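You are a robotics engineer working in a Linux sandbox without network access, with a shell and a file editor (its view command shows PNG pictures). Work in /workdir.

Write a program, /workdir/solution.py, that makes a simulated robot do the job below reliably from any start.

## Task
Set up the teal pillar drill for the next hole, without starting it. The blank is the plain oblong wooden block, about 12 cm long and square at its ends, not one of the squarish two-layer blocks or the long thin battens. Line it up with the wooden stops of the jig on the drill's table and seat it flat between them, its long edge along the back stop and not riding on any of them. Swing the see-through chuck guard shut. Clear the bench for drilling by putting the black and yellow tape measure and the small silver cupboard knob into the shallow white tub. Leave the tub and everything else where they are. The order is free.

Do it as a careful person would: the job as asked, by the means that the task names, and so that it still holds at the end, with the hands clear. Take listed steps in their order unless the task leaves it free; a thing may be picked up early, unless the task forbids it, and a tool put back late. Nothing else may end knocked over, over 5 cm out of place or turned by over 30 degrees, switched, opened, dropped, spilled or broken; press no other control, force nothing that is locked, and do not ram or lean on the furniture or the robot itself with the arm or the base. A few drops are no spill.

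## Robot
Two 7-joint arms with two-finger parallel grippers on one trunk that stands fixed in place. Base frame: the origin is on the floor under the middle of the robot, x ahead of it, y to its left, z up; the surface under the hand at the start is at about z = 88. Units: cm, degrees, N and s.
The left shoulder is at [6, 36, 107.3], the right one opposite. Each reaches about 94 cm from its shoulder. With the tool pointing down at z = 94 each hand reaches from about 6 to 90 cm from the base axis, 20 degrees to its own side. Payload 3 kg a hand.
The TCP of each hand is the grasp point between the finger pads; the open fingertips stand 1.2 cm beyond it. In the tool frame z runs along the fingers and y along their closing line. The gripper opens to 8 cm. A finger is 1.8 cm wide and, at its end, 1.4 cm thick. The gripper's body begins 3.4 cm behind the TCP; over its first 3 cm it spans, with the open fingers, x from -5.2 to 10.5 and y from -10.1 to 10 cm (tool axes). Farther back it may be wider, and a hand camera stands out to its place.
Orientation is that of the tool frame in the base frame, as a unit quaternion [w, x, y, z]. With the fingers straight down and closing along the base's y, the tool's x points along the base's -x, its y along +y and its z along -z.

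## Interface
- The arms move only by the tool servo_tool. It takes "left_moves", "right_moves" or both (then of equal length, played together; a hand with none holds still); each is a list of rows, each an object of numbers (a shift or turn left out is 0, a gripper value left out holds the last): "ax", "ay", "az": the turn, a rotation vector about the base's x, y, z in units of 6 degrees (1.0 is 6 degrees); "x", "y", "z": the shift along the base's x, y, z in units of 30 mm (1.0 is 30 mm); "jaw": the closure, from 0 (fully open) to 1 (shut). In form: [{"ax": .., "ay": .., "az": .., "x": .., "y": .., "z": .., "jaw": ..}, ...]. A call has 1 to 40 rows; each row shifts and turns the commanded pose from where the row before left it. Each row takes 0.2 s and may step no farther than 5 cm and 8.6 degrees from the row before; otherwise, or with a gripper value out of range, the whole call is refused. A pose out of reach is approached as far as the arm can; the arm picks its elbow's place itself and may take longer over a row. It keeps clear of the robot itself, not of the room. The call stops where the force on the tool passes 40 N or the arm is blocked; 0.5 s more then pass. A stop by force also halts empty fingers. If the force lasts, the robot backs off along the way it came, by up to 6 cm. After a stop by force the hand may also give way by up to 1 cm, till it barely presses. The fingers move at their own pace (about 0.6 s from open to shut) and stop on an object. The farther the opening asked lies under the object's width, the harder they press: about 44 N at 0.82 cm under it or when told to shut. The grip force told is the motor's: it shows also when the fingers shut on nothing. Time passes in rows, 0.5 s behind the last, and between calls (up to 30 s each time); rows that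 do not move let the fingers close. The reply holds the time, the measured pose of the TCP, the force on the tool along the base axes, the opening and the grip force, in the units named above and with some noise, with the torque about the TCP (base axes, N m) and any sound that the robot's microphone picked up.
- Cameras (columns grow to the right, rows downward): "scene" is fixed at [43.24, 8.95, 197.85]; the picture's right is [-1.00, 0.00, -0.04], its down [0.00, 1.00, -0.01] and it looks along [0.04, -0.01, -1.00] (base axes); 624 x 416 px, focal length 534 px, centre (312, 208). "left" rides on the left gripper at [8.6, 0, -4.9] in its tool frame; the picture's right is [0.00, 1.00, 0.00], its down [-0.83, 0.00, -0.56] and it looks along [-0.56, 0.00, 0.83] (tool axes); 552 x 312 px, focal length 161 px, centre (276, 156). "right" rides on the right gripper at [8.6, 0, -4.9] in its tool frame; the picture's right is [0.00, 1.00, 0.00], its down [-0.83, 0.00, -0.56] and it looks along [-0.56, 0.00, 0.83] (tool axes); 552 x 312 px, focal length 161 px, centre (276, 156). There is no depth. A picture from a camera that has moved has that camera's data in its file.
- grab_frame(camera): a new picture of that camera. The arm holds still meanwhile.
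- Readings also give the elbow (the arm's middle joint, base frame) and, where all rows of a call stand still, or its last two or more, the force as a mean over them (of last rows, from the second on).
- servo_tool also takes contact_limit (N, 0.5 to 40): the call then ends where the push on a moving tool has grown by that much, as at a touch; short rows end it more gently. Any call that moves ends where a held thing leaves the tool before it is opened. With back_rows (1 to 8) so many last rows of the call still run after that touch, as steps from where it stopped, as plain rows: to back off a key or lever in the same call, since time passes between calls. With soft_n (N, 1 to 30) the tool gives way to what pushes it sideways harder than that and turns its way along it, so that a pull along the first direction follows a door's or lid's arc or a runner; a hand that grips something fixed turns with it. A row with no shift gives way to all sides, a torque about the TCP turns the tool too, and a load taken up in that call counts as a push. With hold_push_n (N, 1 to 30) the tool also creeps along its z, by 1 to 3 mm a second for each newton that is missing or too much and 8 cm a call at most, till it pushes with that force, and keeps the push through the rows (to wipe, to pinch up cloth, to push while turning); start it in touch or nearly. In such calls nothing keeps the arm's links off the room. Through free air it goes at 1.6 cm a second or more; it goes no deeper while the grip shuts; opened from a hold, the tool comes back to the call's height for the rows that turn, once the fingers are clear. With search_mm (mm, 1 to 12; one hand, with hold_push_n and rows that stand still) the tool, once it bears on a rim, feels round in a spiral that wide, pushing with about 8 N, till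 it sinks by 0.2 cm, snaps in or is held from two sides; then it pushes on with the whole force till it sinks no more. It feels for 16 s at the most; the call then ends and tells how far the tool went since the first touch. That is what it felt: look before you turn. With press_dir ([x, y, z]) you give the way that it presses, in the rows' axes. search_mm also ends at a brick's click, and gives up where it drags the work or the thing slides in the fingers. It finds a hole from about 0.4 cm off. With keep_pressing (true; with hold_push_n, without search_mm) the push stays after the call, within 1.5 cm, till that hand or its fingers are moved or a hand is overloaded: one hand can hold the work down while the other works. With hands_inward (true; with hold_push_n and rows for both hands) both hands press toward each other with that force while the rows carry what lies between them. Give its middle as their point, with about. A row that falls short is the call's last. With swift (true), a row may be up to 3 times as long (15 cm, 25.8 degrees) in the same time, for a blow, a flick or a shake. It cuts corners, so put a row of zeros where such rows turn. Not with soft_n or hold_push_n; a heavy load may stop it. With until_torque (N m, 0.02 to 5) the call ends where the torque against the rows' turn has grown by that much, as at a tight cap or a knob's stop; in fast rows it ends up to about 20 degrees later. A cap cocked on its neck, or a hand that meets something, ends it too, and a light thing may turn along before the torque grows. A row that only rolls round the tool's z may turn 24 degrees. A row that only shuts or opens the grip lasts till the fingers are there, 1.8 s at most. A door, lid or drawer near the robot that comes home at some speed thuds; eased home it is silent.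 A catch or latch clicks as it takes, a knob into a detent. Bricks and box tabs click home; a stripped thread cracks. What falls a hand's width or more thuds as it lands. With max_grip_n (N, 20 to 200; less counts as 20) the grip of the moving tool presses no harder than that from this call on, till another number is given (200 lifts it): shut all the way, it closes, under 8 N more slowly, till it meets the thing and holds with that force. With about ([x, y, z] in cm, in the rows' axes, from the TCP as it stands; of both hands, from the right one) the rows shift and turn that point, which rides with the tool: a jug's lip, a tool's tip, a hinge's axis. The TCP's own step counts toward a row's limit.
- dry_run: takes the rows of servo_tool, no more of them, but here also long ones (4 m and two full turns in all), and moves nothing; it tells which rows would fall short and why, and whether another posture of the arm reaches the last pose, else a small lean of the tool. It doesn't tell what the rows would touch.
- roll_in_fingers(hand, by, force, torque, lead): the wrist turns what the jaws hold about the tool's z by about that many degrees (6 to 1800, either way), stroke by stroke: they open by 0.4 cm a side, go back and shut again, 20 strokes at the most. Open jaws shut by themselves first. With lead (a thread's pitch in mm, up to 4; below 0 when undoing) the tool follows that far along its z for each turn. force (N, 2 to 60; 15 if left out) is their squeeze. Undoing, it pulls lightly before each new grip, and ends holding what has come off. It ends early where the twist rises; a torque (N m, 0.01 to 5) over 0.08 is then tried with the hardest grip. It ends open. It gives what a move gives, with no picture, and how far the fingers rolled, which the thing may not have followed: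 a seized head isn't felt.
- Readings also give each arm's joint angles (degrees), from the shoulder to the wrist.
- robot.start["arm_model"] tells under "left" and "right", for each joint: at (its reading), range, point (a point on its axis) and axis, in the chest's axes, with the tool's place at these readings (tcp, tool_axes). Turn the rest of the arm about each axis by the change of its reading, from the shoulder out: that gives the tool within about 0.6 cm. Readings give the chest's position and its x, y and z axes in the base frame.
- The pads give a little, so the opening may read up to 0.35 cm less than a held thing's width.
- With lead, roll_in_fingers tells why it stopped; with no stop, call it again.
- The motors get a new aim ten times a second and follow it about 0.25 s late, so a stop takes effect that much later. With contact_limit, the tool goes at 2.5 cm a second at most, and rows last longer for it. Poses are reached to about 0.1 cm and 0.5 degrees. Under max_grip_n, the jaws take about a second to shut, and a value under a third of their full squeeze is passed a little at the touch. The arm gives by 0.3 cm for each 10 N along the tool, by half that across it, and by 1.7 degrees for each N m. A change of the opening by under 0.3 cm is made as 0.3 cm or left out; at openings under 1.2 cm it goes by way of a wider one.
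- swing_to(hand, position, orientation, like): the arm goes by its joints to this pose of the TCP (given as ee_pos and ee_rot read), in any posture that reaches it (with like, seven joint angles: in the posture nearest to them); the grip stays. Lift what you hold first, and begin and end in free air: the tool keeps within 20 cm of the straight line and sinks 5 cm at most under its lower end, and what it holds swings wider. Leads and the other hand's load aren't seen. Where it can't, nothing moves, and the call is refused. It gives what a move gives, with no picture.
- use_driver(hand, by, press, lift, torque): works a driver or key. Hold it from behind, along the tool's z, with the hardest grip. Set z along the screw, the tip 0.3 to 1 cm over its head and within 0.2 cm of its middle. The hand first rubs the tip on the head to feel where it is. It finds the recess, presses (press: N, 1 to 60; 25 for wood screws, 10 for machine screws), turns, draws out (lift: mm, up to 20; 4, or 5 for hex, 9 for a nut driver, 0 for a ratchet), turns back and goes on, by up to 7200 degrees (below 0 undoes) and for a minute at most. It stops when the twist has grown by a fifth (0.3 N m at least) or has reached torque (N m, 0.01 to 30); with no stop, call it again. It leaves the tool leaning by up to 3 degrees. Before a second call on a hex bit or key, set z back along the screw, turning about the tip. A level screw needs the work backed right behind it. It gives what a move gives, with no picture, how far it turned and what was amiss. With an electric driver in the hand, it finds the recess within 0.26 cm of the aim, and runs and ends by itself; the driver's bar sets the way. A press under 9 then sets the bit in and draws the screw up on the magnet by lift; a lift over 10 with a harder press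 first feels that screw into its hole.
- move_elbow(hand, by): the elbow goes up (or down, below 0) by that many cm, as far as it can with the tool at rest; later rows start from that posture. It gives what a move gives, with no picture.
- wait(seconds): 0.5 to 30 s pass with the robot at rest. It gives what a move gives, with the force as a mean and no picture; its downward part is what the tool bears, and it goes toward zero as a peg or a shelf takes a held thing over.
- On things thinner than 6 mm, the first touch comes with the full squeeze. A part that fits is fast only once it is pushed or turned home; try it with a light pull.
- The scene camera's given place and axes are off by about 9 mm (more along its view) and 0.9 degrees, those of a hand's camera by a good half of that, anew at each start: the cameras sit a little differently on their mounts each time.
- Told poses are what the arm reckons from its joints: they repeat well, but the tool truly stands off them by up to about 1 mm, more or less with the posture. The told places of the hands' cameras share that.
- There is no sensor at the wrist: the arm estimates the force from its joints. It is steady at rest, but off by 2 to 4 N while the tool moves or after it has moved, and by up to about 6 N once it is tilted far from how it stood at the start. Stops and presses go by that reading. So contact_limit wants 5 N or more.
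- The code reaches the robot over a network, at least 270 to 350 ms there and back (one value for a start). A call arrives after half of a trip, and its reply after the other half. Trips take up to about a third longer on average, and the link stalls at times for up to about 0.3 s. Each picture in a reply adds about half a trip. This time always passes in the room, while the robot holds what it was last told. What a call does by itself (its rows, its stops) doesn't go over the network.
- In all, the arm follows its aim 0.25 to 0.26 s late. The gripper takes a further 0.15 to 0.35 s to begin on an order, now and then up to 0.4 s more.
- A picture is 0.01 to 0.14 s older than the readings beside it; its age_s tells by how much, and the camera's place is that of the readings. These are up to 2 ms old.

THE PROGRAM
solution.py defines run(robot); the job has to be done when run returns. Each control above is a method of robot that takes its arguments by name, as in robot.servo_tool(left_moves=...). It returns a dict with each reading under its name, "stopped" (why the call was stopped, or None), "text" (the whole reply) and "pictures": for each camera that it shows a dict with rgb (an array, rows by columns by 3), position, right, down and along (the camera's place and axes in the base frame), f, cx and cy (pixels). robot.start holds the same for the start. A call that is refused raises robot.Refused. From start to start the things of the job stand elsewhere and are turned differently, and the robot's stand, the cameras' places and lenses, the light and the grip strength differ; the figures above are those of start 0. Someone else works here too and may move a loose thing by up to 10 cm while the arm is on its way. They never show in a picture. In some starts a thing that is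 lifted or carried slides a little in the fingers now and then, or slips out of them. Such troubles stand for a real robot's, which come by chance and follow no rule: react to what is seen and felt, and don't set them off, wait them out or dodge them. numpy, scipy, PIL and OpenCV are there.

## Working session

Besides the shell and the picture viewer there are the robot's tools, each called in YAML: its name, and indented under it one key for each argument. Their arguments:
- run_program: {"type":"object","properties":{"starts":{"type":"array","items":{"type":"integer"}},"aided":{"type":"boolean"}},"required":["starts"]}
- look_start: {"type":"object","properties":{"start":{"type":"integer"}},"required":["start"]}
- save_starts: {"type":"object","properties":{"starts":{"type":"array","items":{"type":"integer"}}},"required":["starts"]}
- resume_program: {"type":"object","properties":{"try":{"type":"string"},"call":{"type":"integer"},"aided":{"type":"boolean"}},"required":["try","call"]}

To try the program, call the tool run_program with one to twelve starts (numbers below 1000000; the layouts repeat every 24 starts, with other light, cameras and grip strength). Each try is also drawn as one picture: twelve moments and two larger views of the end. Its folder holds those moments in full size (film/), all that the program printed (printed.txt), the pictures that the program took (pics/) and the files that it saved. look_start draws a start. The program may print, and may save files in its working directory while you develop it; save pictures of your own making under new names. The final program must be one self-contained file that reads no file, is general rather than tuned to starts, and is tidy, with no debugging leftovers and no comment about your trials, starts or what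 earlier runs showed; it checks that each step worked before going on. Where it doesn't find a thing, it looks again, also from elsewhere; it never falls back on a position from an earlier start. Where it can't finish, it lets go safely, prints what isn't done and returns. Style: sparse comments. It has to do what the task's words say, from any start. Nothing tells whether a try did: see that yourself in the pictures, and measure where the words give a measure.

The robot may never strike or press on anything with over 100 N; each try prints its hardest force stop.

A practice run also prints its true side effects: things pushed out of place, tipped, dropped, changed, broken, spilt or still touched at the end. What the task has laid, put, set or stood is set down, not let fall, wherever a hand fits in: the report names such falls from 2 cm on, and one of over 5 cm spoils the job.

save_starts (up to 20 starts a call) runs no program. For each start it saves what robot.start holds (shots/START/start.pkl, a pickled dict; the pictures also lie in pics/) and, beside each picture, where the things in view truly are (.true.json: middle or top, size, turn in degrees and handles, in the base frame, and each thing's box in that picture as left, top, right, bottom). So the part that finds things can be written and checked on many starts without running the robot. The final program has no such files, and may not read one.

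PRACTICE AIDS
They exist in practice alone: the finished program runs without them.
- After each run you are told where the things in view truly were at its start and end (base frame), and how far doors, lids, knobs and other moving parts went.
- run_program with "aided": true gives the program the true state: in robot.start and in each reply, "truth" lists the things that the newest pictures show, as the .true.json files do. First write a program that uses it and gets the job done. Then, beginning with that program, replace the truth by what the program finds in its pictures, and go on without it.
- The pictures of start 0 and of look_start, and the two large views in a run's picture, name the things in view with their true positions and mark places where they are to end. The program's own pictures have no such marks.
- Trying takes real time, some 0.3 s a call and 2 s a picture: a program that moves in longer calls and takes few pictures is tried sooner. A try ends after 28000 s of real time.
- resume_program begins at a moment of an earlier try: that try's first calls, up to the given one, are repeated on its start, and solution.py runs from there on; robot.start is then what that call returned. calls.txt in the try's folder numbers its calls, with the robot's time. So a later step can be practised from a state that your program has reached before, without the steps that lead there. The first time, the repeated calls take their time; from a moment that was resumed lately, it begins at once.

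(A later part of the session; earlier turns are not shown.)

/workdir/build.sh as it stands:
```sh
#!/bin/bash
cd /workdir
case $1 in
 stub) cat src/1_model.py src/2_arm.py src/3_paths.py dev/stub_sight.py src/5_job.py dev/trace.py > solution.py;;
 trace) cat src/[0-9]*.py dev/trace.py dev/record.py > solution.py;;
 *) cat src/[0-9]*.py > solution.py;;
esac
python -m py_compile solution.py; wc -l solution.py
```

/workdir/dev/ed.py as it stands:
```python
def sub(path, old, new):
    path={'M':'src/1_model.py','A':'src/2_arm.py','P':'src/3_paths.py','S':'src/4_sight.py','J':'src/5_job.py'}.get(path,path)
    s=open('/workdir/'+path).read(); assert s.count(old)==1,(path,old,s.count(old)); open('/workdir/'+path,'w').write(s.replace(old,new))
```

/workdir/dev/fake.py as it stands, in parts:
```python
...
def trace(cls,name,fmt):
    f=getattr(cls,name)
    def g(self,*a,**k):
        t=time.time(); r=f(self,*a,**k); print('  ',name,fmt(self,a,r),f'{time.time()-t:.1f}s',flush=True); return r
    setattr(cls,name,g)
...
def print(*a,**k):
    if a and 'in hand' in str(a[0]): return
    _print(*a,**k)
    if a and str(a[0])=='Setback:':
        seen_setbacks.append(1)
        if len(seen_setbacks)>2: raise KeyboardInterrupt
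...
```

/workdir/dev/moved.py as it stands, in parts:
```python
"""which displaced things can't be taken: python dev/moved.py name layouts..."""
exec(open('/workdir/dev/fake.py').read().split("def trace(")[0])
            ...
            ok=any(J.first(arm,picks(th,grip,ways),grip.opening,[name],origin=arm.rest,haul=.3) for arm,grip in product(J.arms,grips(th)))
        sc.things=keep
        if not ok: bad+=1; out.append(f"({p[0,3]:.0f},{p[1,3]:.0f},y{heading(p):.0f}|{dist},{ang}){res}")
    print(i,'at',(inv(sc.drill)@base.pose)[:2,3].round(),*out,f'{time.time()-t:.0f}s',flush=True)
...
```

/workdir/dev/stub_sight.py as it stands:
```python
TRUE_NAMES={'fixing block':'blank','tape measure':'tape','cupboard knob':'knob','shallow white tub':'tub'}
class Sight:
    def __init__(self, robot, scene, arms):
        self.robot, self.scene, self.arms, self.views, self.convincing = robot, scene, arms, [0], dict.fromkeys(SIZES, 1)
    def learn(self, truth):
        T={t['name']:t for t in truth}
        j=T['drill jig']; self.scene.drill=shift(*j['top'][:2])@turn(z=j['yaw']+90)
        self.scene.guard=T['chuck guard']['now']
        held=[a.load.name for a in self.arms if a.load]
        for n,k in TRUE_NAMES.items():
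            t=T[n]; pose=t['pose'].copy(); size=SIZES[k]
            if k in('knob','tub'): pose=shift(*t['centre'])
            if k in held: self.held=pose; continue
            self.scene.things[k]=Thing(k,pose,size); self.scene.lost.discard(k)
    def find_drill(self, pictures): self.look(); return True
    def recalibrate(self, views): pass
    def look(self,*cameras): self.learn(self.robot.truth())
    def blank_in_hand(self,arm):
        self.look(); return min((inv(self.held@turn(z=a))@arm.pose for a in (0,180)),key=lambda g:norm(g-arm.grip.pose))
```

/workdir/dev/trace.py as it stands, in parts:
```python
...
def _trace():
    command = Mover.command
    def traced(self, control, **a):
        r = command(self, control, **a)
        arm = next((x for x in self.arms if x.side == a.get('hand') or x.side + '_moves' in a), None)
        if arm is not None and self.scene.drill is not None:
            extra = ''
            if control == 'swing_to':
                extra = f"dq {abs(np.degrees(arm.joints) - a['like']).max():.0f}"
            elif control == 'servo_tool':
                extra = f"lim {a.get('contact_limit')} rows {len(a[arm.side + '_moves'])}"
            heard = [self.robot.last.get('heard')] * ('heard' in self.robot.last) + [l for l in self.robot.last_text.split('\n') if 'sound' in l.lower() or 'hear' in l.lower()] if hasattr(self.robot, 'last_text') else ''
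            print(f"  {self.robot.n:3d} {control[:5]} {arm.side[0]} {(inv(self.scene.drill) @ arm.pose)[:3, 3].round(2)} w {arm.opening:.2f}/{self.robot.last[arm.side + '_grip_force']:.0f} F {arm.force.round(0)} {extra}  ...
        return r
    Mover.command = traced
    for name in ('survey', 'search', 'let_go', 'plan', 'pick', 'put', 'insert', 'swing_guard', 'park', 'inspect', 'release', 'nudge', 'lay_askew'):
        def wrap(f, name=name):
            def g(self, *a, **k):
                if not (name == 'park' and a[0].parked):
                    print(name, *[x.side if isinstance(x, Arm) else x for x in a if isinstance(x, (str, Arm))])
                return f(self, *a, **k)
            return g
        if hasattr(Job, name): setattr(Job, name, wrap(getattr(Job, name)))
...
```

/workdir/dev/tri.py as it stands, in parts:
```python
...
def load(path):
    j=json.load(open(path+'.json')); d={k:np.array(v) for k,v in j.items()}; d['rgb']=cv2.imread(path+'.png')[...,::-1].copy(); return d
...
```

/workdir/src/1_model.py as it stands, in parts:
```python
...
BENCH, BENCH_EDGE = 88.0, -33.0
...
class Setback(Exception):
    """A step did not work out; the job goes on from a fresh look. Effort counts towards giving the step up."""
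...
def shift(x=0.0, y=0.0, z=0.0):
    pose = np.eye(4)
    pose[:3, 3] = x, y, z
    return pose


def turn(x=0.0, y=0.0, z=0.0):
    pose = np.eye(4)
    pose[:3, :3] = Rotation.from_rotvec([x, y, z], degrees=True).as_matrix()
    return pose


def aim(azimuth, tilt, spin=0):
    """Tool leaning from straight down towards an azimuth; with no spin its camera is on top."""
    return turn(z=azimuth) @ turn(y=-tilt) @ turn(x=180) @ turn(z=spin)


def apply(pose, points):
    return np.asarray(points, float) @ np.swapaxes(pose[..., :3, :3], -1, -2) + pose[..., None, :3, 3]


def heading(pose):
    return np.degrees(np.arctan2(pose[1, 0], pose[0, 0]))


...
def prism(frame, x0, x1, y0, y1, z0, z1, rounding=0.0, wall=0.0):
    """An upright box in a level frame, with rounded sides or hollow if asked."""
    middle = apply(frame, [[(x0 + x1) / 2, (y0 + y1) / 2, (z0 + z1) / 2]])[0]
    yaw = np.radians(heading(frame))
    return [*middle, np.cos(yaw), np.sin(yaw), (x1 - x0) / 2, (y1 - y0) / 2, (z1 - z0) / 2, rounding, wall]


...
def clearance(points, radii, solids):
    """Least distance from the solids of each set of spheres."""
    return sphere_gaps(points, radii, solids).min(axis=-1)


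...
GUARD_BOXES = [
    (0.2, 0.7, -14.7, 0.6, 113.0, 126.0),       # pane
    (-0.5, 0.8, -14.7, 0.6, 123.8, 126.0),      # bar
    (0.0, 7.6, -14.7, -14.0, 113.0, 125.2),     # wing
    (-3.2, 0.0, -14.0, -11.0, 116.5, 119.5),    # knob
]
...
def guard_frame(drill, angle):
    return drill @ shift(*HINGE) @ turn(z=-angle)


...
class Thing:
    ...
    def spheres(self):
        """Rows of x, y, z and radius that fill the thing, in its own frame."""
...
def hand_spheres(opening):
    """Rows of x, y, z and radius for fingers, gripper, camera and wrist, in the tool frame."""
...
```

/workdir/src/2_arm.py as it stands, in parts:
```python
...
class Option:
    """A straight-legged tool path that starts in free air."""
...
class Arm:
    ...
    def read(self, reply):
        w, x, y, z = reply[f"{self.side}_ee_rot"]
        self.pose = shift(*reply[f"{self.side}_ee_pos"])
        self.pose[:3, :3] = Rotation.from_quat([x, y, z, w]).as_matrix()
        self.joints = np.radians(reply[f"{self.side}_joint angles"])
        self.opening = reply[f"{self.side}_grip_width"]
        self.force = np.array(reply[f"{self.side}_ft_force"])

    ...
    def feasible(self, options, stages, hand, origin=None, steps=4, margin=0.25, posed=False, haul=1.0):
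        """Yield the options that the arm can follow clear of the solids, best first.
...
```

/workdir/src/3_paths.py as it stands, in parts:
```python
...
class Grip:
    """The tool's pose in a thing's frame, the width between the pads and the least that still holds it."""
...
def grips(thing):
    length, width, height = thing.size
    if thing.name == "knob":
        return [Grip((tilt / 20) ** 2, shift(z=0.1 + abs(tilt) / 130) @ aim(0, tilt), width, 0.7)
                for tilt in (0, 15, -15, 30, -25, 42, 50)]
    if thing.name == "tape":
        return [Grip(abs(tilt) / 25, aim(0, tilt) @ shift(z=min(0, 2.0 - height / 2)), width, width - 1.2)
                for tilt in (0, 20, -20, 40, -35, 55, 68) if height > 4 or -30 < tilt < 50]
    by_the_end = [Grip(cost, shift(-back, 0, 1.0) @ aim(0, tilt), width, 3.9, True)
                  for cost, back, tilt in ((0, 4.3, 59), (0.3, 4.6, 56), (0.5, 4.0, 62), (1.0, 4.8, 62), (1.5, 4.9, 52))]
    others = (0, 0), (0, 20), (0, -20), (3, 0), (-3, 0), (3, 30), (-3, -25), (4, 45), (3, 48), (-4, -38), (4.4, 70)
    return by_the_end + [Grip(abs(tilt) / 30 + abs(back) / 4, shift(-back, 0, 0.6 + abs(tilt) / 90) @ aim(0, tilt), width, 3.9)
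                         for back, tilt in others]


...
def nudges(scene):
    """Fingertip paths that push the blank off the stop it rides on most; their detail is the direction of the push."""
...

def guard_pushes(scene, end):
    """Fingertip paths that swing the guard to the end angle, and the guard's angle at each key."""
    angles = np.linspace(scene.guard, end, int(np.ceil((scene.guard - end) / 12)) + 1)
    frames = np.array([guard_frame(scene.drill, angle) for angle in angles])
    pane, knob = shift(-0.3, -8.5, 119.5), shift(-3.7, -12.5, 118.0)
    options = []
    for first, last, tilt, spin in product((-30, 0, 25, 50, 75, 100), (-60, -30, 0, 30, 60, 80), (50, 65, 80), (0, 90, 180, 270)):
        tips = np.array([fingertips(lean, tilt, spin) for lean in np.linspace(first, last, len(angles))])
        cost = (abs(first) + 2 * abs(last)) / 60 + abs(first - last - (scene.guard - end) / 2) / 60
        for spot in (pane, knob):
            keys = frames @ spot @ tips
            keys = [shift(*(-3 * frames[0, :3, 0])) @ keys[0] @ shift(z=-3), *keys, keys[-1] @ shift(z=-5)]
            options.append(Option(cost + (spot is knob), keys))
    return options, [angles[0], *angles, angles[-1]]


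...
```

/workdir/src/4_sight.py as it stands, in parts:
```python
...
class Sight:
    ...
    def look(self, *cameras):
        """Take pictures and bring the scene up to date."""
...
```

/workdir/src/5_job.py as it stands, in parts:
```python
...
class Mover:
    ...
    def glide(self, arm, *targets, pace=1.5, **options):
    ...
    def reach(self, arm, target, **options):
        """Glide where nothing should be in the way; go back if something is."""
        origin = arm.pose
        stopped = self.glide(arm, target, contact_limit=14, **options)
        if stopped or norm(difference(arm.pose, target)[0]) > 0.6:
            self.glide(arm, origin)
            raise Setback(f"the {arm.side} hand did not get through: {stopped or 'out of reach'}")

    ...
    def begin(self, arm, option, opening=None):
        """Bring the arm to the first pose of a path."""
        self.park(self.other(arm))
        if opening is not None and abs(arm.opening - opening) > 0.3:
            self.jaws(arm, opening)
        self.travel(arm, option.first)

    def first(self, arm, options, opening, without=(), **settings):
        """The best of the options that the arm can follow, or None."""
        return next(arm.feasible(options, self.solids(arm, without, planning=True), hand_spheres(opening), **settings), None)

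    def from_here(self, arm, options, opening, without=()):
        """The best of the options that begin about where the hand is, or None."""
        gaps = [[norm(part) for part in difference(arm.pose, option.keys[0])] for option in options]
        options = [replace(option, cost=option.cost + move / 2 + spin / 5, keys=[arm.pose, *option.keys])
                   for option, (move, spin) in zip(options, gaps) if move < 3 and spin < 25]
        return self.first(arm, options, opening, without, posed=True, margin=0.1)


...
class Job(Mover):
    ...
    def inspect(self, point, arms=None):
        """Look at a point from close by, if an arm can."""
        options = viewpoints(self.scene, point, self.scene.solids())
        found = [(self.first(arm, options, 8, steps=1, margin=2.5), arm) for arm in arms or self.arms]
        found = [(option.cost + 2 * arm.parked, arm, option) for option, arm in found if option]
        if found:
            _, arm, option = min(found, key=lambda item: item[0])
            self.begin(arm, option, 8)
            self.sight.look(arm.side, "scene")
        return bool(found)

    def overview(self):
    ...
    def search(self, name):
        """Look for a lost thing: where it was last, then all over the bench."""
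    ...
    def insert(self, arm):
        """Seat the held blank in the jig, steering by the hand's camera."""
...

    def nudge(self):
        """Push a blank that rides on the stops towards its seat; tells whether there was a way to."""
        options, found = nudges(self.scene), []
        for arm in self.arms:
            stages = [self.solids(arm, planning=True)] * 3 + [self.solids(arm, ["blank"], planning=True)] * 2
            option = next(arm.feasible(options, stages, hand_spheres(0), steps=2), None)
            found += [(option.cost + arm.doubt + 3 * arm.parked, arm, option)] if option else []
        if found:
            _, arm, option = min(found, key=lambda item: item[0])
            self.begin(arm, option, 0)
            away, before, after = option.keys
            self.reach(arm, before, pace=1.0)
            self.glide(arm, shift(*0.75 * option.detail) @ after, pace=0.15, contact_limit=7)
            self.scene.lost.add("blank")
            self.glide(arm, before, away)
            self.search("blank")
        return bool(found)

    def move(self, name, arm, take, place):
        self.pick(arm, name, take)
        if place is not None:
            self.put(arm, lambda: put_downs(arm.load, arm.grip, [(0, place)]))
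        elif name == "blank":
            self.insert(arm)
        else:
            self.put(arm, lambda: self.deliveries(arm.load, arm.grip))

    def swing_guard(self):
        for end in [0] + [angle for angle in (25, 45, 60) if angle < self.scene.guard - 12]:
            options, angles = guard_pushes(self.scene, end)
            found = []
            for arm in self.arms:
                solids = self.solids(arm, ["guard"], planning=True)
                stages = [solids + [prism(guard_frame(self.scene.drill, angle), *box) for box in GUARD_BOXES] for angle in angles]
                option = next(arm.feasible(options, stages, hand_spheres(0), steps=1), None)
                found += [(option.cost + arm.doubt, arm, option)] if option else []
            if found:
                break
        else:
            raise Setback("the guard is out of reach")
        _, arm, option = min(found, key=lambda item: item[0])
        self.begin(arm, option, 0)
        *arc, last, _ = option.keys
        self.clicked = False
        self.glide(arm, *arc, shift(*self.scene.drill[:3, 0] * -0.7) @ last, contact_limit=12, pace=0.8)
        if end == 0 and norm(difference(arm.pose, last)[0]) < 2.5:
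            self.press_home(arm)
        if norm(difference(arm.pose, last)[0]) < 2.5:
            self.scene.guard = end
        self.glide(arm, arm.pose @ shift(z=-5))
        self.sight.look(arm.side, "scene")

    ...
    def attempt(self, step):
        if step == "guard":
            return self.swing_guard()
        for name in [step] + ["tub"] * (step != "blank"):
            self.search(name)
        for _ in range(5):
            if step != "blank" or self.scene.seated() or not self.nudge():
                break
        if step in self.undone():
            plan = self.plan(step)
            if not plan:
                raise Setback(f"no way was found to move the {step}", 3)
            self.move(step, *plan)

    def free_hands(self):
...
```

```bash
cd /workdir && python - <<'E'
import sys; sys.path.insert(0,'dev')
from ed import sub
sub('P','''        return [Grip(abs(tilt) / 25, aim(0, tilt) @ shift(z=min(0, 2.0 - height / 2)), width, width - 1.2)
                for tilt in (0, 20, -20, 40, -35, 55, 68) if height > 4 or -30 < tilt < 50]
''','''        across = [Grip(abs(tilt) / 25, aim(0, tilt) @ shift(z=min(0, 2.0 - height / 2)), width, width - 1.2)
                  for tilt in (0, 20, -20, 40, -35, 55) if height > 4 or abs(tilt) < 30]
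        return across + [Grip(12, shift(z=0.7) @ aim(90, tilt), length, 6.0) for tilt in (20, -20, 40, 55) if height > 4]
''')
sub('P','''def guard_pushes(scene, end):
''','''def drags(scene):
    """Fingertip paths that press on the blank and draw it out of a place where it can't be gripped."""
    blank, solids = scene.things["blank"], scene.solids(["blank"])[1:]
    body, options = blank.spheres(), []
    for x, way in product((-4.5, 4.5), range(120, 271, 30)):
        spot, pull = apply(blank.pose, [(x, 0, blank.size[2] / 2)])[0], scene.drill[:3, :3] @ turn(z=way)[:3, 0] * 7
        points = apply(blank.pose, body[:, :3]) + np.array([0.4, 0.7, 1])[:, None, None] * pull
        room = clearance(points, body[:, 3], solids).min()
        if room > 0.5 and apply(inv(scene.drill), points)[..., 0].min() > BENCH_EDGE + 4:
            for azimuth, tilt, spin in product(range(-80, 81, 16), (20, 35, 50, 62), (0, 180)):
                tool = aim(heading(scene.drill) + azimuth, tilt, spin)
                down = shift(*spot - tool[:3, :3] @ (np.sign(-tool[2, :3]) * [0.9, 0, 1.2])) @ tool
                keys = [shift(*offset) @ down for offset in ((0, 0, 4), (0, 0, 0), pull, pull + [0, 0, 4])]
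                options.append(Option(abs(way - 195) / 30 + tilt / 30 + (blank.middle - spot) @ pull / 15 + 2 / room, keys))
    return options


def guard_pushes(scene, end):
''')
sub('J','''    def nudge(self):
        """Push a blank that rides on the stops towards its seat; tells whether there was a way to."""
        options, found = nudges(self.scene), []
        for arm in self.arms:
            stages = [self.solids(arm, planning=True)] * 3 + [self.solids(arm, ["blank"], planning=True)] * 2
            option = next(arm.feasible(options, stages, hand_spheres(0), steps=2), None)
            found += [(option.cost + arm.doubt + 3 * arm.parked, arm, option)] if option else []
        if found:
            _, arm, option = min(found, key=lambda item: item[0])
            self.begin(arm, option, 0)
            away, before, after = option.keys
            self.reach(arm, before, pace=1.0)
            self.glide(arm, shift(*0.75 * option.detail) @ after, pace=0.15, contact_limit=7)
            self.scene.lost.add("blank")
            self.glide(arm, before, away)
            self.search("blank")
        return bool(found)
''','''    def nudge(self):
        """Push a blank that rides on the stops towards its seat; tells whether there was a way to."""
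        def stages(arm):
            return [self.solids(arm, planning=True)] * 3 + [self.solids(arm, ["blank"], planning=True)] * 2

        arm, option = self.begin_best(nudges(self.scene), stages, 0, steps=2)
        if option:
            away, before, after = option.keys
            self.reach(arm, before, pace=1.0)
            self.glide(arm, shift(*0.75 * option.detail) @ after, pace=0.15, contact_limit=7)
            self.scene.lost.add("blank")
            self.glide(arm, before, away)
            self.search("blank")
        return bool(option)

    def drag(self):
        """Draw the blank nearer under the fingertips; tells whether there was a way to."""
        arm, option = self.begin_best(drags(self.scene), lambda arm: self.solids(arm, ["blank"], planning=True), 0)
        if option:
            _, down, end, _ = option.keys
            self.glide(arm, shift(z=-0.6) @ down, pace=0.3, contact_limit=5)
            self.glide(arm, end @ inv(down) @ arm.pose, pace=0.4, hold_push_n=8, press_dir=[0, 0, -1])
            self.scene.lost.add("blank")
            self.glide(arm, shift(z=4) @ arm.pose)
        return bool(option)
''')
sub('J','''    def from_here(self''','''    def begin_best(self, options, stages, opening, arms=None, **settings):
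        """Choose an arm and an option, and begin it; stages gives an arm's solids. Both are None if nothing can be followed."""
        found = [(arm, next(arm.feasible(options, stages(arm), hand_spheres(opening), **settings), None)) for arm in arms or self.arms]
        arm, option = min((pair for pair in found if pair[1]), default=(None, None),
                          key=lambda pair: pair[1].cost + pair[0].doubt + 2 * pair[0].parked)
        if option:
            self.begin(arm, option, opening)
        return arm, option

    def from_here(self''')
sub('J','''        found = [(self.first(arm, options, 8, steps=1, margin=2.5), arm) for arm in arms or self.arms]
        found = [(option.cost + 2 * arm.parked, arm, option) for option, arm in found if option]
        if found:
            _, arm, option = min(found, key=lambda item: item[0])
            self.begin(arm, option, 8)
            self.sight.look(arm.side, "scene")
        return bool(found)
''','''        arm, option = self.begin_best(options, lambda arm: self.solids(arm, planning=True), 8, arms, steps=1, margin=2.5)
        if option:
            self.sight.look(arm.side, "scene")
        return bool(option)
''')
sub('J','''        for end in [0] + [angle for angle in (25, 45, 60) if angle < self.scene.guard - 12]:
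            options, angles = guard_pushes(self.scene, end)
            found = []
            for arm in self.arms:
                solids = self.solids(arm, ["guard"], planning=True)
                stages = [solids + [prism(guard_frame(self.scene.drill, angle), *box) for box in GUARD_BOXES] for angle in angles]
                option = next(arm.feasible(options, stages, hand_spheres(0), steps=1), None)
                found += [(option.cost + arm.doubt, arm, option)] if option else []
            if found:
                break
        else:
            raise Setback("the guard is out of reach")
        _, arm, option = min(found, key=lambda item: item[0])
        self.begin(arm, option, 0)
''','''        def stages(arm):
            solids = self.solids(arm, ["guard"], planning=True)
            return [solids + [prism(guard_frame(self.scene.drill, angle), *box) for box in GUARD_BOXES] for angle in angles]

        for end in [0] + [angle for angle in (25, 45, 60) if angle < self.scene.guard - 12]:
            options, angles = guard_pushes(self.scene, end)
            arm, option = self.begin_best(options, stages, 0, steps=1)
            if option:
                break
        else:
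            raise Setback("the guard is out of reach")
''')
sub('J','''            if not plan:
                raise Setback(f"no way was found to move the {step}", 3)
            self.move(step, *plan)
''','''            if plan:
                self.move(step, *plan)
            elif step != "blank" or not self.drag():
                raise Setback(f"no way was found to move the {step}", 3)
''')
s=open('dev/moved.py').read()
s=s.replace("""        sc.things=keep
""","""            if not ok and name=='blank': res='D' if any(J.first(arm,drags(sc),0,['blank'],origin=arm.rest) for arm in J.arms) else ''
        sc.things=keep
""")
open('dev/moved.py','w').write(s)
s=open('dev/trace.py').read().replace("'lay_askew'","'drag'"); open('dev/trace.py','w').write(s)
E
export OMP_NUM_THREADS=1; (timeout 560 python dev/moved.py tub 3 6 9 11 12 15 17 18 21 23 2 14 22 > /tmp/a.txt 2>&1 & (timeout 250 python dev/moved.py blank 8 15 17 18; timeout 250 python dev/moved.py tape 8 11 18 20 22 23) > /tmp/b.txt 2>&1; wait); cat /tmp/a.txt /tmp/b.txt | cut -c1-350
```

```text
3 at [  6. -33.] 7s
6 at [-15. -42.] 6s
9 at [ -8. -40.] 5s
11 at [  3. -37.] 3s
12 at [-16. -35.] 7s
15 at [-17. -50.] 9s
17 at [-20. -44.] 8s
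18 at [-16. -46.] 8s
21 at [ -5. -36.] 7s
23 at [  1. -35.] (11,-35,y0|9.5,0)[np.float64(3.0), np.float64(0.0)] (9,-30,y0|9.5,30)[np.float64(2.5), np.float64(0.0)] (7,-34,y0|6,15)[np.float64(2.0), np.float64(0.0)] 15s
2 at [ -9. -37.] 22s
14 at [-19. -38.] 18s
22 at [-14. -39.] 8s
tub bad 3 of 135
8 at [  1. -23.] (11,-23,y121|9.5,0)D 3s
15 at [  1. -25.] (9,-20,y-26|9.5,30)D (3,-19,y-26|6,75)D 3s
17 at [ -2. -30.] (7,-30,y-97|9.5,0)D (6,-35,y-97|9.5,330)D 4s
18 at [ -0. -20.] (9,-20,y171|9.5,0) (8,-25,y171|9.5,330) (6,-19,y171|6,15) 3s
blank bad 8 of 52
8 at [-24.   1.] 2s
11 at [-19. -12.] 2s
18 at [-22.  -7.] 2s
20 at [-25. -10.] 2s
22 at [-23.  -1.] 2s
23 at [-17. -16.] 2s
tape bad 0 of 64
```

```bash
cd /workdir && export OMP_NUM_THREADS=1; (timeout 500 python dev/fake.py 0 2 > /tmp/a.txt 2>&1 & timeout 500 python dev/fake.py 23 > /tmp/b.txt 2>&1; wait); cat /tmp/a.txt /tmp/b.txt | cut -c1-150; ./build.sh trace
```

```text
== start 0
   survey  0.9s
   plan blank right cost 1.2 grip [0.  0.  0.6] tilt 0 relay (array([  0., -22.]), 100) 11.1s
      carry blank right n 4 len 22 hmax 6 umin -20 risky 0 tilt 3 1s
      release blank [  0.  -22.   89.8]
   plan blank right cost 8.7 grip [-4.3  0.   1. ] tilt 59 relay None 9.3s
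       right Insertion(side=-1, front=6, roll=0, askew=0) 5.8
      carry blank right n 3 len 23 hmax 17 umin -9 risky 0 tilt 6 1s
      release blank [  0.3   0.  104.1]
   swing_guard 0.38646106711783457 0.9s
   plan knob right cost 2.5 grip [0.  0.  0.1] tilt 0 relay None 7.4s
      carry knob right n 5 len 57 hmax 10 umin -29 risky 0 tilt 14 1s
      release knob [-13.8 -39.3  90.5]
   plan tape right cost 3.6 grip [-0.5  0.   1.3] tilt 20 relay None 13.0s
      carry tape right n 6 len 41 hmax 10 umin -28 risky 0 tilt 6 0s
      release tape [-17.3 -35.8  91.4]
The drill is set up.
  calls 123 50s
== start 2
   survey  0.2s
   plan blank left cost 1.2 grip [0.  0.  0.6] tilt 0 relay (array([-24., -18.]), 100) 8.8s
      carry blank left n 1 len 12 hmax 5 umin -24 risky 0 tilt 0 0s
      release blank [-24.  -18.   89.8]
   plan blank left cost 4.8 grip [-4.3  0.   1. ] tilt 59 relay None 9.4s
       left Insertion(side=-1, front=6, roll=0, askew=0) 3.5
      carry blank left n 6 len 34 hmax 18 umin -29 risky 0 tilt 11 0s
      release blank [  0.3   0.  104.1]
   swing_guard 0.38646106711911754 1.8s
   plan knob left cost 2.5 grip [0.  0.  0.1] tilt 0 relay None 4.9s
      carry knob left n 5 len 47 hmax 9 umin -28 risky 0 tilt 18 1s
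      release knob [ -7.5 -34.7  90.5]
   plan tape left cost 1.3 grip [0.  0.  1.4] tilt 0 relay None 8.6s
      carry tape left n 4 len 37 hmax 9 umin -20 risky 0 tilt 3 0s
      release tape [-11.2 -38.9  91.3]
The drill is set up.
  calls 99 39s
== start 23
   survey  0.9s
   plan blank right cost 1.2 grip [0.  0.  0.6] tilt 0 relay (array([-24., -38.]), 100) 10.5s
      carry blank right n 1 len 11 hmax 4 umin -29 risky 0 tilt 0 0s
      release blank [-24.  -38.   89.8]
   plan blank left cost 7.4 grip [-4.3  0.   1. ] tilt 59 relay None 11.3s
       left Insertion(side=1, front=6, roll=8, askew=0) 15.6
      carry blank left n 14 len 73 hmax 18 umin -28 risky 0 tilt 8 6s
      release blank [1.000e-01 0.000e+00 1.044e+02]
   swing_guard 0.38646106711874784 0.5s
   plan knob right cost 1.9 grip [0.  0.  0.2] tilt -15 relay None 5.3s
      carry knob right n 5 len 42 hmax 11 umin -23 risky 0 tilt 12 0s
      release knob [ -1.7 -35.1  90.8]
   plan tape right cost 5.7 grip [0.8 0.  1.1] tilt -35 relay None 8.7s
      carry tape right n 7 len 33 hmax 10 umin -17 risky 0 tilt 17 1s
      release tape [  3.2 -35.   91.3]
The drill is set up.
  calls 130 49s
1901 solution.py
```

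run_program:
  starts: [11,15]
  aided: true

```text
start 11: the program ran to its end; ended at 408 s after 183 calls; force stops 0; side effects: cupboard knob was let fall 3 cm into its place; picture: runs/014_start11/film.png
truly, at the start (base frame, cm): fixing block middle [78.3, -30.1, 90.2], turned 1.0 degrees; drill jig top [92.6, -14.9, 102.0], turned -135.0 degrees; chuck guard middle [86.0, 1.2, 120.4], turned to 90.0 degrees (shut 0.0, open 100.0); tape measure middle [70.3, -9.9, 91.3], turned -140.0 degrees; shallow white tub middle [68.7, -43.3, 90.8], turned 33.0 degrees; cupboard knob middle [64.4, -0.2, 89.3], turned 13.0 degrees; drill feed lever middle [85.5, -22.2, 138.2], turned to -0.0 degrees (shut 0.0, open 95.0)
truly, at the end (base frame, cm): fixing block middle [92.8, -15.0, 104.2], turned 45.0 degrees; drill jig top [92.6, -14.9, 102.0], turned -135.0 degrees; chuck guard middle [87.2, -11.1, 120.4], turned to 0.0 degrees (shut 0.0, open 100.0); tape measure middle [67.0, -43.3, 91.7], turned -138.0 degrees; shallow white tub middle [68.7, -43.3, 90.8], turned 33.0 degrees; cupboard knob middle [72.3, -43.8, 89.7], turned 46.0 degrees; drill feed lever middle [85.5, -22.2, 138.2], turned to -0.0 degrees (shut 0.0, open 95.0)
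truly, parts that move: chuck guard turns from 0 (shut) to 100 (open) degrees: 90 at the start, 0 to 90 on the way, 0 at the end; drill feed lever turns from 0 (shut) to 95 (open) degrees: -0 at the start, -0 to -0 on the way, -0 at the end; drill stop button slides from 0 (shut) to 4 (open) mm: -0 at the start, -0 to -0 on the way, -0 at the end; drill quill slides from 0 (shut) to 65 (open) mm: -0 at the start, -0 to -0 on the way, -0 at the end; drill chuck turns from 0 (shut) to 360 (open) degrees: 0 at the start, 0 to 0 on the way, 0 at the end; drill start button slides from 0 (shut) to 4 (open) mm: -0 at the start, -0 to -0 on the way, -0 at the end; air clamp valve turns from 0 (shut) to 90 (open) degrees: -0 at the start, -0 to -0 on the way, -0 at the end; first block hole bottom slides from 0 (shut) to 24 (open) mm: 0 at the start, 0 to 0 on the way, 0 at the end
Setback: the blank slipped out of the fingers
! look 10: blank off 1.5
! look 11: blank off 2.2
! look 12: blank off 1.6
The drill is set up.

start 15: the program ran to its end; ended at 440 s after 181 calls; force stops 0; side effects: none; picture: runs/014_start15/film.png
truly, at the start (base frame, cm): fixing block middle [82.0, -5.0, 90.2], turned -26.0 degrees; drill jig top [81.0, 20.0, 102.0], turned -90.0 degrees; chuck guard middle [65.0, 26.6, 120.4], turned to 90.0 degrees (shut 0.0, open 100.0); tape measure middle [58.1, 6.4, 91.3], turned 72.0 degrees; shallow white tub middle [64.1, -29.5, 90.8], turned 106.0 degrees; cupboard knob middle [52.1, 14.2, 89.3], turned -58.0 degrees; drill start button middle [71.9, 22.2, 133.2], slid to -0.0 (shut 0.0, open 0.4); drill stop button middle [71.9, 17.8, 133.2], slid to -0.0 (shut 0.0, open 0.4); drill quill middle [81.0, 20.0, 128.3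], slid to -0.0 (shut 0.0, open 6.5); drill feed lever middle [81.2, 9.7, 138.2], turned to -0.0 degrees (shut 0.0, open 95.0); drill chuck middle [81.0, 20.0, 120.4], turned to 0.0 degrees (shut 0.0, open 360.0)
truly, at the end (base frame, cm): fixing block middle [81.2, 20.0, 104.2], turned -90.0 degrees; drill jig top [81.0, 20.0, 102.0], turned -90.0 degrees; chuck guard middle [74.5, 18.7, 120.4], turned to 0.0 degrees (shut 0.0, open 100.0); tape measure middle [65.8, -30.1, 90.5], turned 159.0 degrees; shallow white tub middle [64.0, -29.5, 90.8], turned 106.0 degrees; cupboard knob middle [60.6, -29.5, 89.7], turned -68.0 degrees
truly, parts that move: chuck guard turns from 0 (shut) to 100 (open) degrees: 90 at the start, 0 to 90 on the way, 0 at the end; drill start button slides from 0 (shut) to 4 (open) mm: -0 at the start, -0 to -0 on the way, -0 at the end; drill stop button slides from 0 (shut) to 4 (open) mm: -0 at the start, -0 to -0 on the way, -0 at the end; drill quill slides from 0 (shut) to 65 (open) mm: -0 at the start, -0 to -0 on the way, -0 at the end; drill feed lever turns from 0 (shut) to 95 (open) degrees: -0 at the start, -0 to -0 on the way, -0 at the end; drill chuck turns from 0 (shut) to 360 (open) degrees: 0 at the start, 0 to 0 on the way, 0 at the end; sanding disc turns from 0 (shut) to 360 (open) degrees: -0 at the start, -0 to -0 on the way, -0 at the end; air clamp valve turns from 0 (shut) to 90 (open) degrees: -0 at the start, -0 to -0 on the way, -0 at the end
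Setback: the blank slipped out of the fingers
Setback: the tape slipped out of the fingers
The drill is set up.
```

```bash
cd /workdir; awk '/plan blank/{f=1} f' runs/014_start11/trace.txt | grep -v "^search" | cut -c1-200 | awk '/insert/{g=1} g' | grep -v "swing " | head -120
```

```text
insert right
Setback: the blank slipped out of the fingers
! look 10: blank off 1.5
  [10] look rs fit 0.96,1.00 D[0.07 0.24 0.13] |blank a0.77 w0.5 e1.5 |tape a0.62 w0.9 e0.2 |knob a0.70 w0.8 e0.2 |tub a0.89 w0.6 e0.2 g90 1.4s
nudge
plan blank
pick right blank
   63 servo r [-12.45 -25.56  97.83] w 7.96/0 F [-0.  2.  2.] lim None rows 3  
! look 11: blank off 2.2
  [11] look rs fit 0.93,1.00 D[0.07 0.25 0.14] |blank a0.59 w0.9 e2.2 |tape a0.64 w0.5 e0.2 |knob a0.74 w0.8 e0.4 g90 1.5s
   69 servo r [-11.25 -20.67  99.79] w 7.96/0 F [ 0. -1.  2.] lim 14 rows 1  
   70 servo r [-11.28 -20.65  95.31] w 7.96/0 F [-2. -0.  3.] lim 14 rows 3  
! look 12: blank off 1.6
  [12] look r fit 0.98 D[0.09 0.26 0.15] |blank a0.58 w0.9 e1.6 |tape a0.60 w0.6 e0.4 |knob a0.55 w0.8 e0.3 g90 1.1s
   72 servo r [-11.25 -21.22  95.3 ] w 7.96/0 F [-0.  1.  2.] lim 14 rows 1  
   73 servo r [-11.32 -21.32  90.82] w 7.96/0 F [0. 1. 1.] lim 14 rows 4  
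   74 servo r [-11.37 -21.39  90.84] w 4.40/23 F [0. 1. 1.] lim None rows 3  
   75 servo r [-11.29 -21.27  95.21] w 4.40/23 F [-2.  1.  0.] lim None rows 5  
put right
  [13] look rs fit 0.85,1.00 D[0.09 0.26 0.14] |tape a0.59 w0.8 e0.2 |knob a0.78 w0.8 e0.4 |tub a0.88 w0.3 e0.1 g90 1.4s
   79 servo r [-14.09 -21.99  93.69] w 4.40/23 F [ 0. -0.  1.] lim 7 rows 3  
   80 servo r [-14.01 -21.94  90.83] w 4.40/23 F [-2. -1. -0.] lim 6 rows 14 stopped in row 14 (right hand): the force on the tool changed by as much as was asked; the commanded pose now lies on the r
release right
   81 servo r [-14.01 -21.94  90.83] w 5.70/0 F [-2. -1. -0.] lim None rows 3  
   82 servo r [-14.03 -22.07  97.82] w 5.70/0 F [-1. -1.  1.] lim None rows 8  
  [14] look r fit 0.86 D[0.09 0.26 0.13] |blank a0.91 w0.9 e0.1 |tape a0.45 w0.5 e0.3 |knob a0.76 w0.8 e0.4 g90 1.1s
nudge
plan blank
pick right blank
   84 servo r [-14.05 -22.07  97.85] w 8.01/0 F [-1. -0.  0.] lim None rows 3  
  [15] look rs fit 0.83,1.00 D[0.1  0.28 0.13] |blank a0.85 w0.9 e0.1 |tape a0.73 w0.9 e0.2 |knob a0.72 w0.8 e0.2 |tub a0.90 w1.2 e0.2 g90 1.5s
   90 servo r [-16.2  -35.24  95.76] w 8.01/0 F [1. 1. 2.] lim 14 rows 1  
   91 servo r [-15.49 -31.47  93.52] w 8.01/0 F [1. 1. 2.] lim 14 rows 3  
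  [16] look r fit 0.91 D[0.11 0.28 0.13] |blank a0.88 w0.9 e0.1 |tape a0.64 w0.9 e0.1 |knob a0.75 w0.8 e0.2 g90 0.6s
   93 servo r [-15.58 -31.48  93.52] w 8.01/0 F [ 2.  0. -0.] lim 14 rows 1  
   94 servo r [-15.01 -27.71  91.21] w 8.01/0 F [1. 1. 2.] lim 14 rows 4  
   95 servo r [-14.93 -27.63  91.18] w 4.40/22 F [1. 2. 2.] lim None rows 3  
   96 servo r [-14.95 -27.67  95.75] w 4.40/23 F [0. 1. 2.] lim None rows 6  
insert right
  [17] hand r D[0.09 0.28 0.12] share 0.91 step [ 0.08 -0.21 -0.04  0.03 -0.08 -0.21] at [ -8.77 -12.92 107.35] up [ 0.004 -0.006] true [ -8.77 -12.87 107.4 ] tilt 0 1.1s
  103 servo r [ -6.2  -13.41 107.6 ] w 4.40/23 F [ 0.  1. -0.] lim 14 rows 4  
  [18] hand r D[0.08 0.28 0.14] share 0.95 step [-0.   -0.01  0.03  0.05 -0.07  0.02] at [ -5.97  -9.03 106.58] up [0.003 0.001] true [ -6.01  -8.98 106.7 ] tilt 0 0.5s
  105 servo r [ -0.17  -4.32 107.05] w 4.40/23 F [ 0. -0.  1.] lim 14 rows 8  
  [19] hand r D[0.09 0.28 0.13] share 0.90 step [-0.    0.06 -0.03 -0.02  0.05 -0.07] at [ -0.07   0.06 105.98] up [-0.004  0.003] true [  0.07   0.07 106.1 ] tilt 0 0.9s
  107 servo r [ -0.07  -4.38 106.7 ] w 4.40/23 F [3. 0. 1.] lim 10 rows 2  
  108 servo r [ -0.2   -4.36 105.16] w 4.40/23 F [ 1. -0. -0.] lim 7 rows 8  
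  [20] hand r D[0.09 0.28 0.12] share 0.95 step [-0.    0.06  0.04 -0.03  0.07 -0.  ] at [ -0.11   0.02 104.15] up [ 0.001 -0.002] true [  0.    0.  104.2] tilt 0 0.3s
  110 servo r [  0.02  -4.43 105.18] w 4.40/23 F [-1.  1.  1.] lim 5 rows 3  
release right
  111 servo r [  0.09  -4.34 105.16] w 5.70/0 F [1. 2. 1.] lim None rows 3  
  112 servo r [ -0.09  -9.48 108.22] w 5.70/0 F [0. 0. 1.] lim None rows 6  
  [21] look r fit 0.85 D[0.09 0.28 0.13] |blank a0.82 w0.9*[  0.1  -0.  104.2] e0.2 |tape a0.77 w0.3 e0.1 |knob a0.65 w0.8 e0.3 g90 0.4s
  114 servo r [ -9.01 -17.27 108.41] w 5.70/0 F [1. 0. 2.] lim 14 rows 8  
swing_guard
park right
  117 servo l [-116.09    7.34  129.65] w 0.00/18 F [ 0. -0. -1.] lim None rows 3  
  121 servo l [-13.21  -4.96 117.98] w 0.00/18 F [ 2. -1. -1.] lim 12 rows 38  
  122 servo l [-12.92  -4.99 117.99] w 0.00/18 F [ 2. -1. -2.] lim 12 rows 4  
  123 servo l [-12.64  -4.99 118.01] w 0.00/18 F [ 1. -1. -2.] lim 12 rows 4  
  124 servo l [-12.35  -4.98 117.99] w 0.00/18 F [ 1. -1. -2.] lim 12 rows 4  ['click', 'heard: click']
  125 servo l [-17.29  -4.93 118.88] w 0.00/18 F [ 0. -0. -0.] lim None rows 4  
  [22] look ls fit 0.94,0.98 D[0.11 0.22 0.04] |blank a0.67 w0.8*[  0.1  -0.  104.2] e0.1 |tub a0.91 w0.9 e0.1 g0 1.6s
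plan knob
pick right knob
park left
  131 servo r [-19.82 -49.71 129.66] w 6.49/0 F [-2. -1.  1.] lim None rows 3  
  [23] look rs fit 1.00,0.99 D[0.07 0.21 0.04] |tape a0.80 w0.6 e0.1 |knob a0.72 w0.8 e0.1 |tub a0.89 w1.4 e0.1 g0 1.4s
  136 servo r [-30.41  -9.7   98.45] w 6.49/0 F [-1.  1.  2.] lim 14 rows 1  
  137 servo r [-30.49  -9.75  93.85] w 6.49/0 F [-3.  1.  2.] lim 14 rows 4  
  [24] look r fit 0.97 D[0.06 0.2  0.03] |tape a0.71 w0.3 e0.1 |knob a0.51 w0.8 e0.1 g0 1.1s
  139 servo r [-30.49  -9.74  93.98] w 6.49/0 F [-1.  0.  1.] lim 14 rows 1  
  140 servo r [-30.53  -9.62  89.52] w 6.49/0 F [-1. -1.  1.] lim 14 rows 4  
  141 servo r [-30.52  -9.63  89.53] w 3.21/23 F [-1. -1.  1.] lim None rows 3  
  142 servo r [-30.54  -9.71  93.91] w 3.21/23 F [-1. -1.  0.] lim None rows 5  
put right
  [25] look rs fit 0.52,0.99 D[0.06 0.2  0.03] |tape a0.62 w0.8 e0.1 |tub a0.70 w1.0*[  3.1 -37.2  90.8] e0.0 g0 1.7s
  150 servo r [  5.52 -34.76  93.63] w 3.17/23 F [ 2. -0.  2.] lim 7 rows 6  
  151 servo r [  5.53 -34.75  93.23] w 3.17/23 F [-2.  1.  2.] lim 6 rows 13 stopped in row 4 (right hand): the force on the tool changed by as much as was asked; the commanded pose now lies on the ro
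release right
  152 servo r [  5.53 -34.75  93.23] w 4.66/0 F [-2.  1.  3.] lim None rows 3  
  153 servo r [  5.52 -34.83 100.26] w 4.66/0 F [-0. -1.  0.] lim None rows 8  
  [26] look r fit 0.63 D[0.06 0.2  0.03] |knob a0.57 w0.8 e0.2 |tub LOST g0 0.6s
inspect
  155 servo r [  5.52 -34.83 100.24] w 7.96/0 F [-0. -1.  0.] lim None rows 3  
  [27] look rs fit 0.97,0.99 D[0.05 0.22 0.05] |tape a0.61 w0.8 e0.1 |knob a0.76 w0.8 e0.1 |tub a0.90 w0.9 e0.3 g0 1.5s
plan tape
pick right tape
  159 servo r [ -0.15 -37.22 111.18] w 6.05/0 F [-2. -0.  0.] lim None rows 3  
  [28] look rs fit 0.75,0.96 D[0.05 0.22 0.05] |tape a0.79 w0.8 e0.2 |knob a0.83 w0.7 e0.3 |tub a0.93 w0.9 e0.0 g0 1.5s
  163 servo r [-19.39 -12.27 101.76] w 6.05/0 F [-2. -2. -0.] lim 14 rows 1  
  164 servo r [-19.44 -12.21  97.17] w 6.05/0 F [-2. -0.  2.] lim 14 rows 4  
  [29] look r fit 0.99 D[0.06 0.23 0.04] |tape a0.75 w0.8 e0.3 g0 0.7s
  166 servo r [-19.59 -12.37  97.18] w 6.05/0 F [-1. -1.  1.] lim 14 rows 1  
  167 servo r [-19.64 -12.36  92.79] w 6.05/0 F [-0.  0.  2.] lim 14 rows 3  
  168 servo r [-19.63 -12.37  92.76] w 3.26/24 F [-0.  1.  1.] lim None rows 3  
  169 servo r [-19.61 -12.39  97.18] w 3.26/23 F [-1.  0. -1.] lim None rows 5  
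put right
  [30] look rs fit 0.98,1.00 D[0.06 0.23 0.05] |knob a0.73 w0.9 e0.3 |tub a0.84 w0.6 e0.2 g0 1.4s
  176 servo r [  1.85 -38.41  96.06] w 3.26/24 F [-1.  0. -1.] lim 7 rows 7  
  177 servo r [  1.85 -38.41  93.16] w 3.23/23 F [-2.  0. -2.] lim 6 rows 14 stopped in row 14 (right hand): the force on the tool changed by as much as was asked; the commanded pose now lies on the r
release right
  178 servo r [  1.85 -38.4   93.16] w 4.53/0 F [-2.  0. -0.] lim None rows 3  
  179 servo r [  1.77 -38.51 100.13] w 4.53/0 F [ 0. -1.  0.] lim None rows 8  
  [31] look r fit 0.97 D[0.06 0.23 0.04] |tape a0.78 w0.8 e0.2 |knob a0.55 w0.5 e0.3 |tub a0.74 w0.8 e0.1 g0 1.2s
let_go
park right
  [32] look s fit 0.99 D[0.06 0.23 0.04] |tape a0.87 w0.8 e0.2 |knob a0.82 w0.6 e0.3 |tub a0.93 w0.9 e0.1 g0 0.9s
The drill is set up.
```

```bash
cd /workdir && python - <<'E'
import json
L=json.load(open('runs/014_start11/looks.json'))
for i in range(9,15):
    t=[x for x in L[i]['truth'] if x['name']=='fixing block']
    print(i,L[i]['pics'],t and {k:t[0][k] for k in ('centre','yaw','tilt')})
E
OMP_NUM_THREADS=1 python dev/replay.py -d10 -d11 -d12 runs/014_start11 | cut -c1-200
```

```text
9 [[55, 'right']] {'centre': [67.4, -20.5, 90.2], 'yaw': 35.0, 'tilt': 0}
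10 [[61, 'right'], [62, 'scene']] {'centre': [68.7, -23.1, 90.2], 'yaw': 42.0, 'tilt': 0}
11 [[67, 'right'], [68, 'scene']] {'centre': [68.7, -23.1, 90.2], 'yaw': 42.0, 'tilt': 0}
12 [[71, 'right']] {'centre': [68.7, -23.1, 90.2], 'yaw': 42.0, 'tilt': 0}
13 [[77, 'right'], [78, 'scene']] {'centre': [66.1, -21.5, 94.2], 'yaw': 35.0, 'tilt': 0}
14 [[83, 'right']] {'centre': [66.2, -21.4, 90.2], 'yaw': 35.0, 'tilt': 0}
===== runs/014_start11
drill True 43 [-0.54 -0.14  0.16] [0.97, 0.97, 0.93]
recal [-0.01  0.08  0.16] [(1.0, 1), (1.0, 4), (0.98, 2), (1.0, 0), (0.96, 3), (0.94, 5)]
[ -0.03   0.     0.4    0.28  -0.79   0.05  -0.53  -0.22   0.63   0.01   0.64  -0.15  -0.44  -0.1   -0.63   0.17  -1.11  -0.23  92.87 -14.75 -44.83]
bad 0 hand max err 0 state change [ 0.16  0.04  0.1   0.16 -0.11  0.16 -0.2  -0.19  0.06 -0.14  0.13 -0.05] drill [0.09 0.3  0.17] 37s
```

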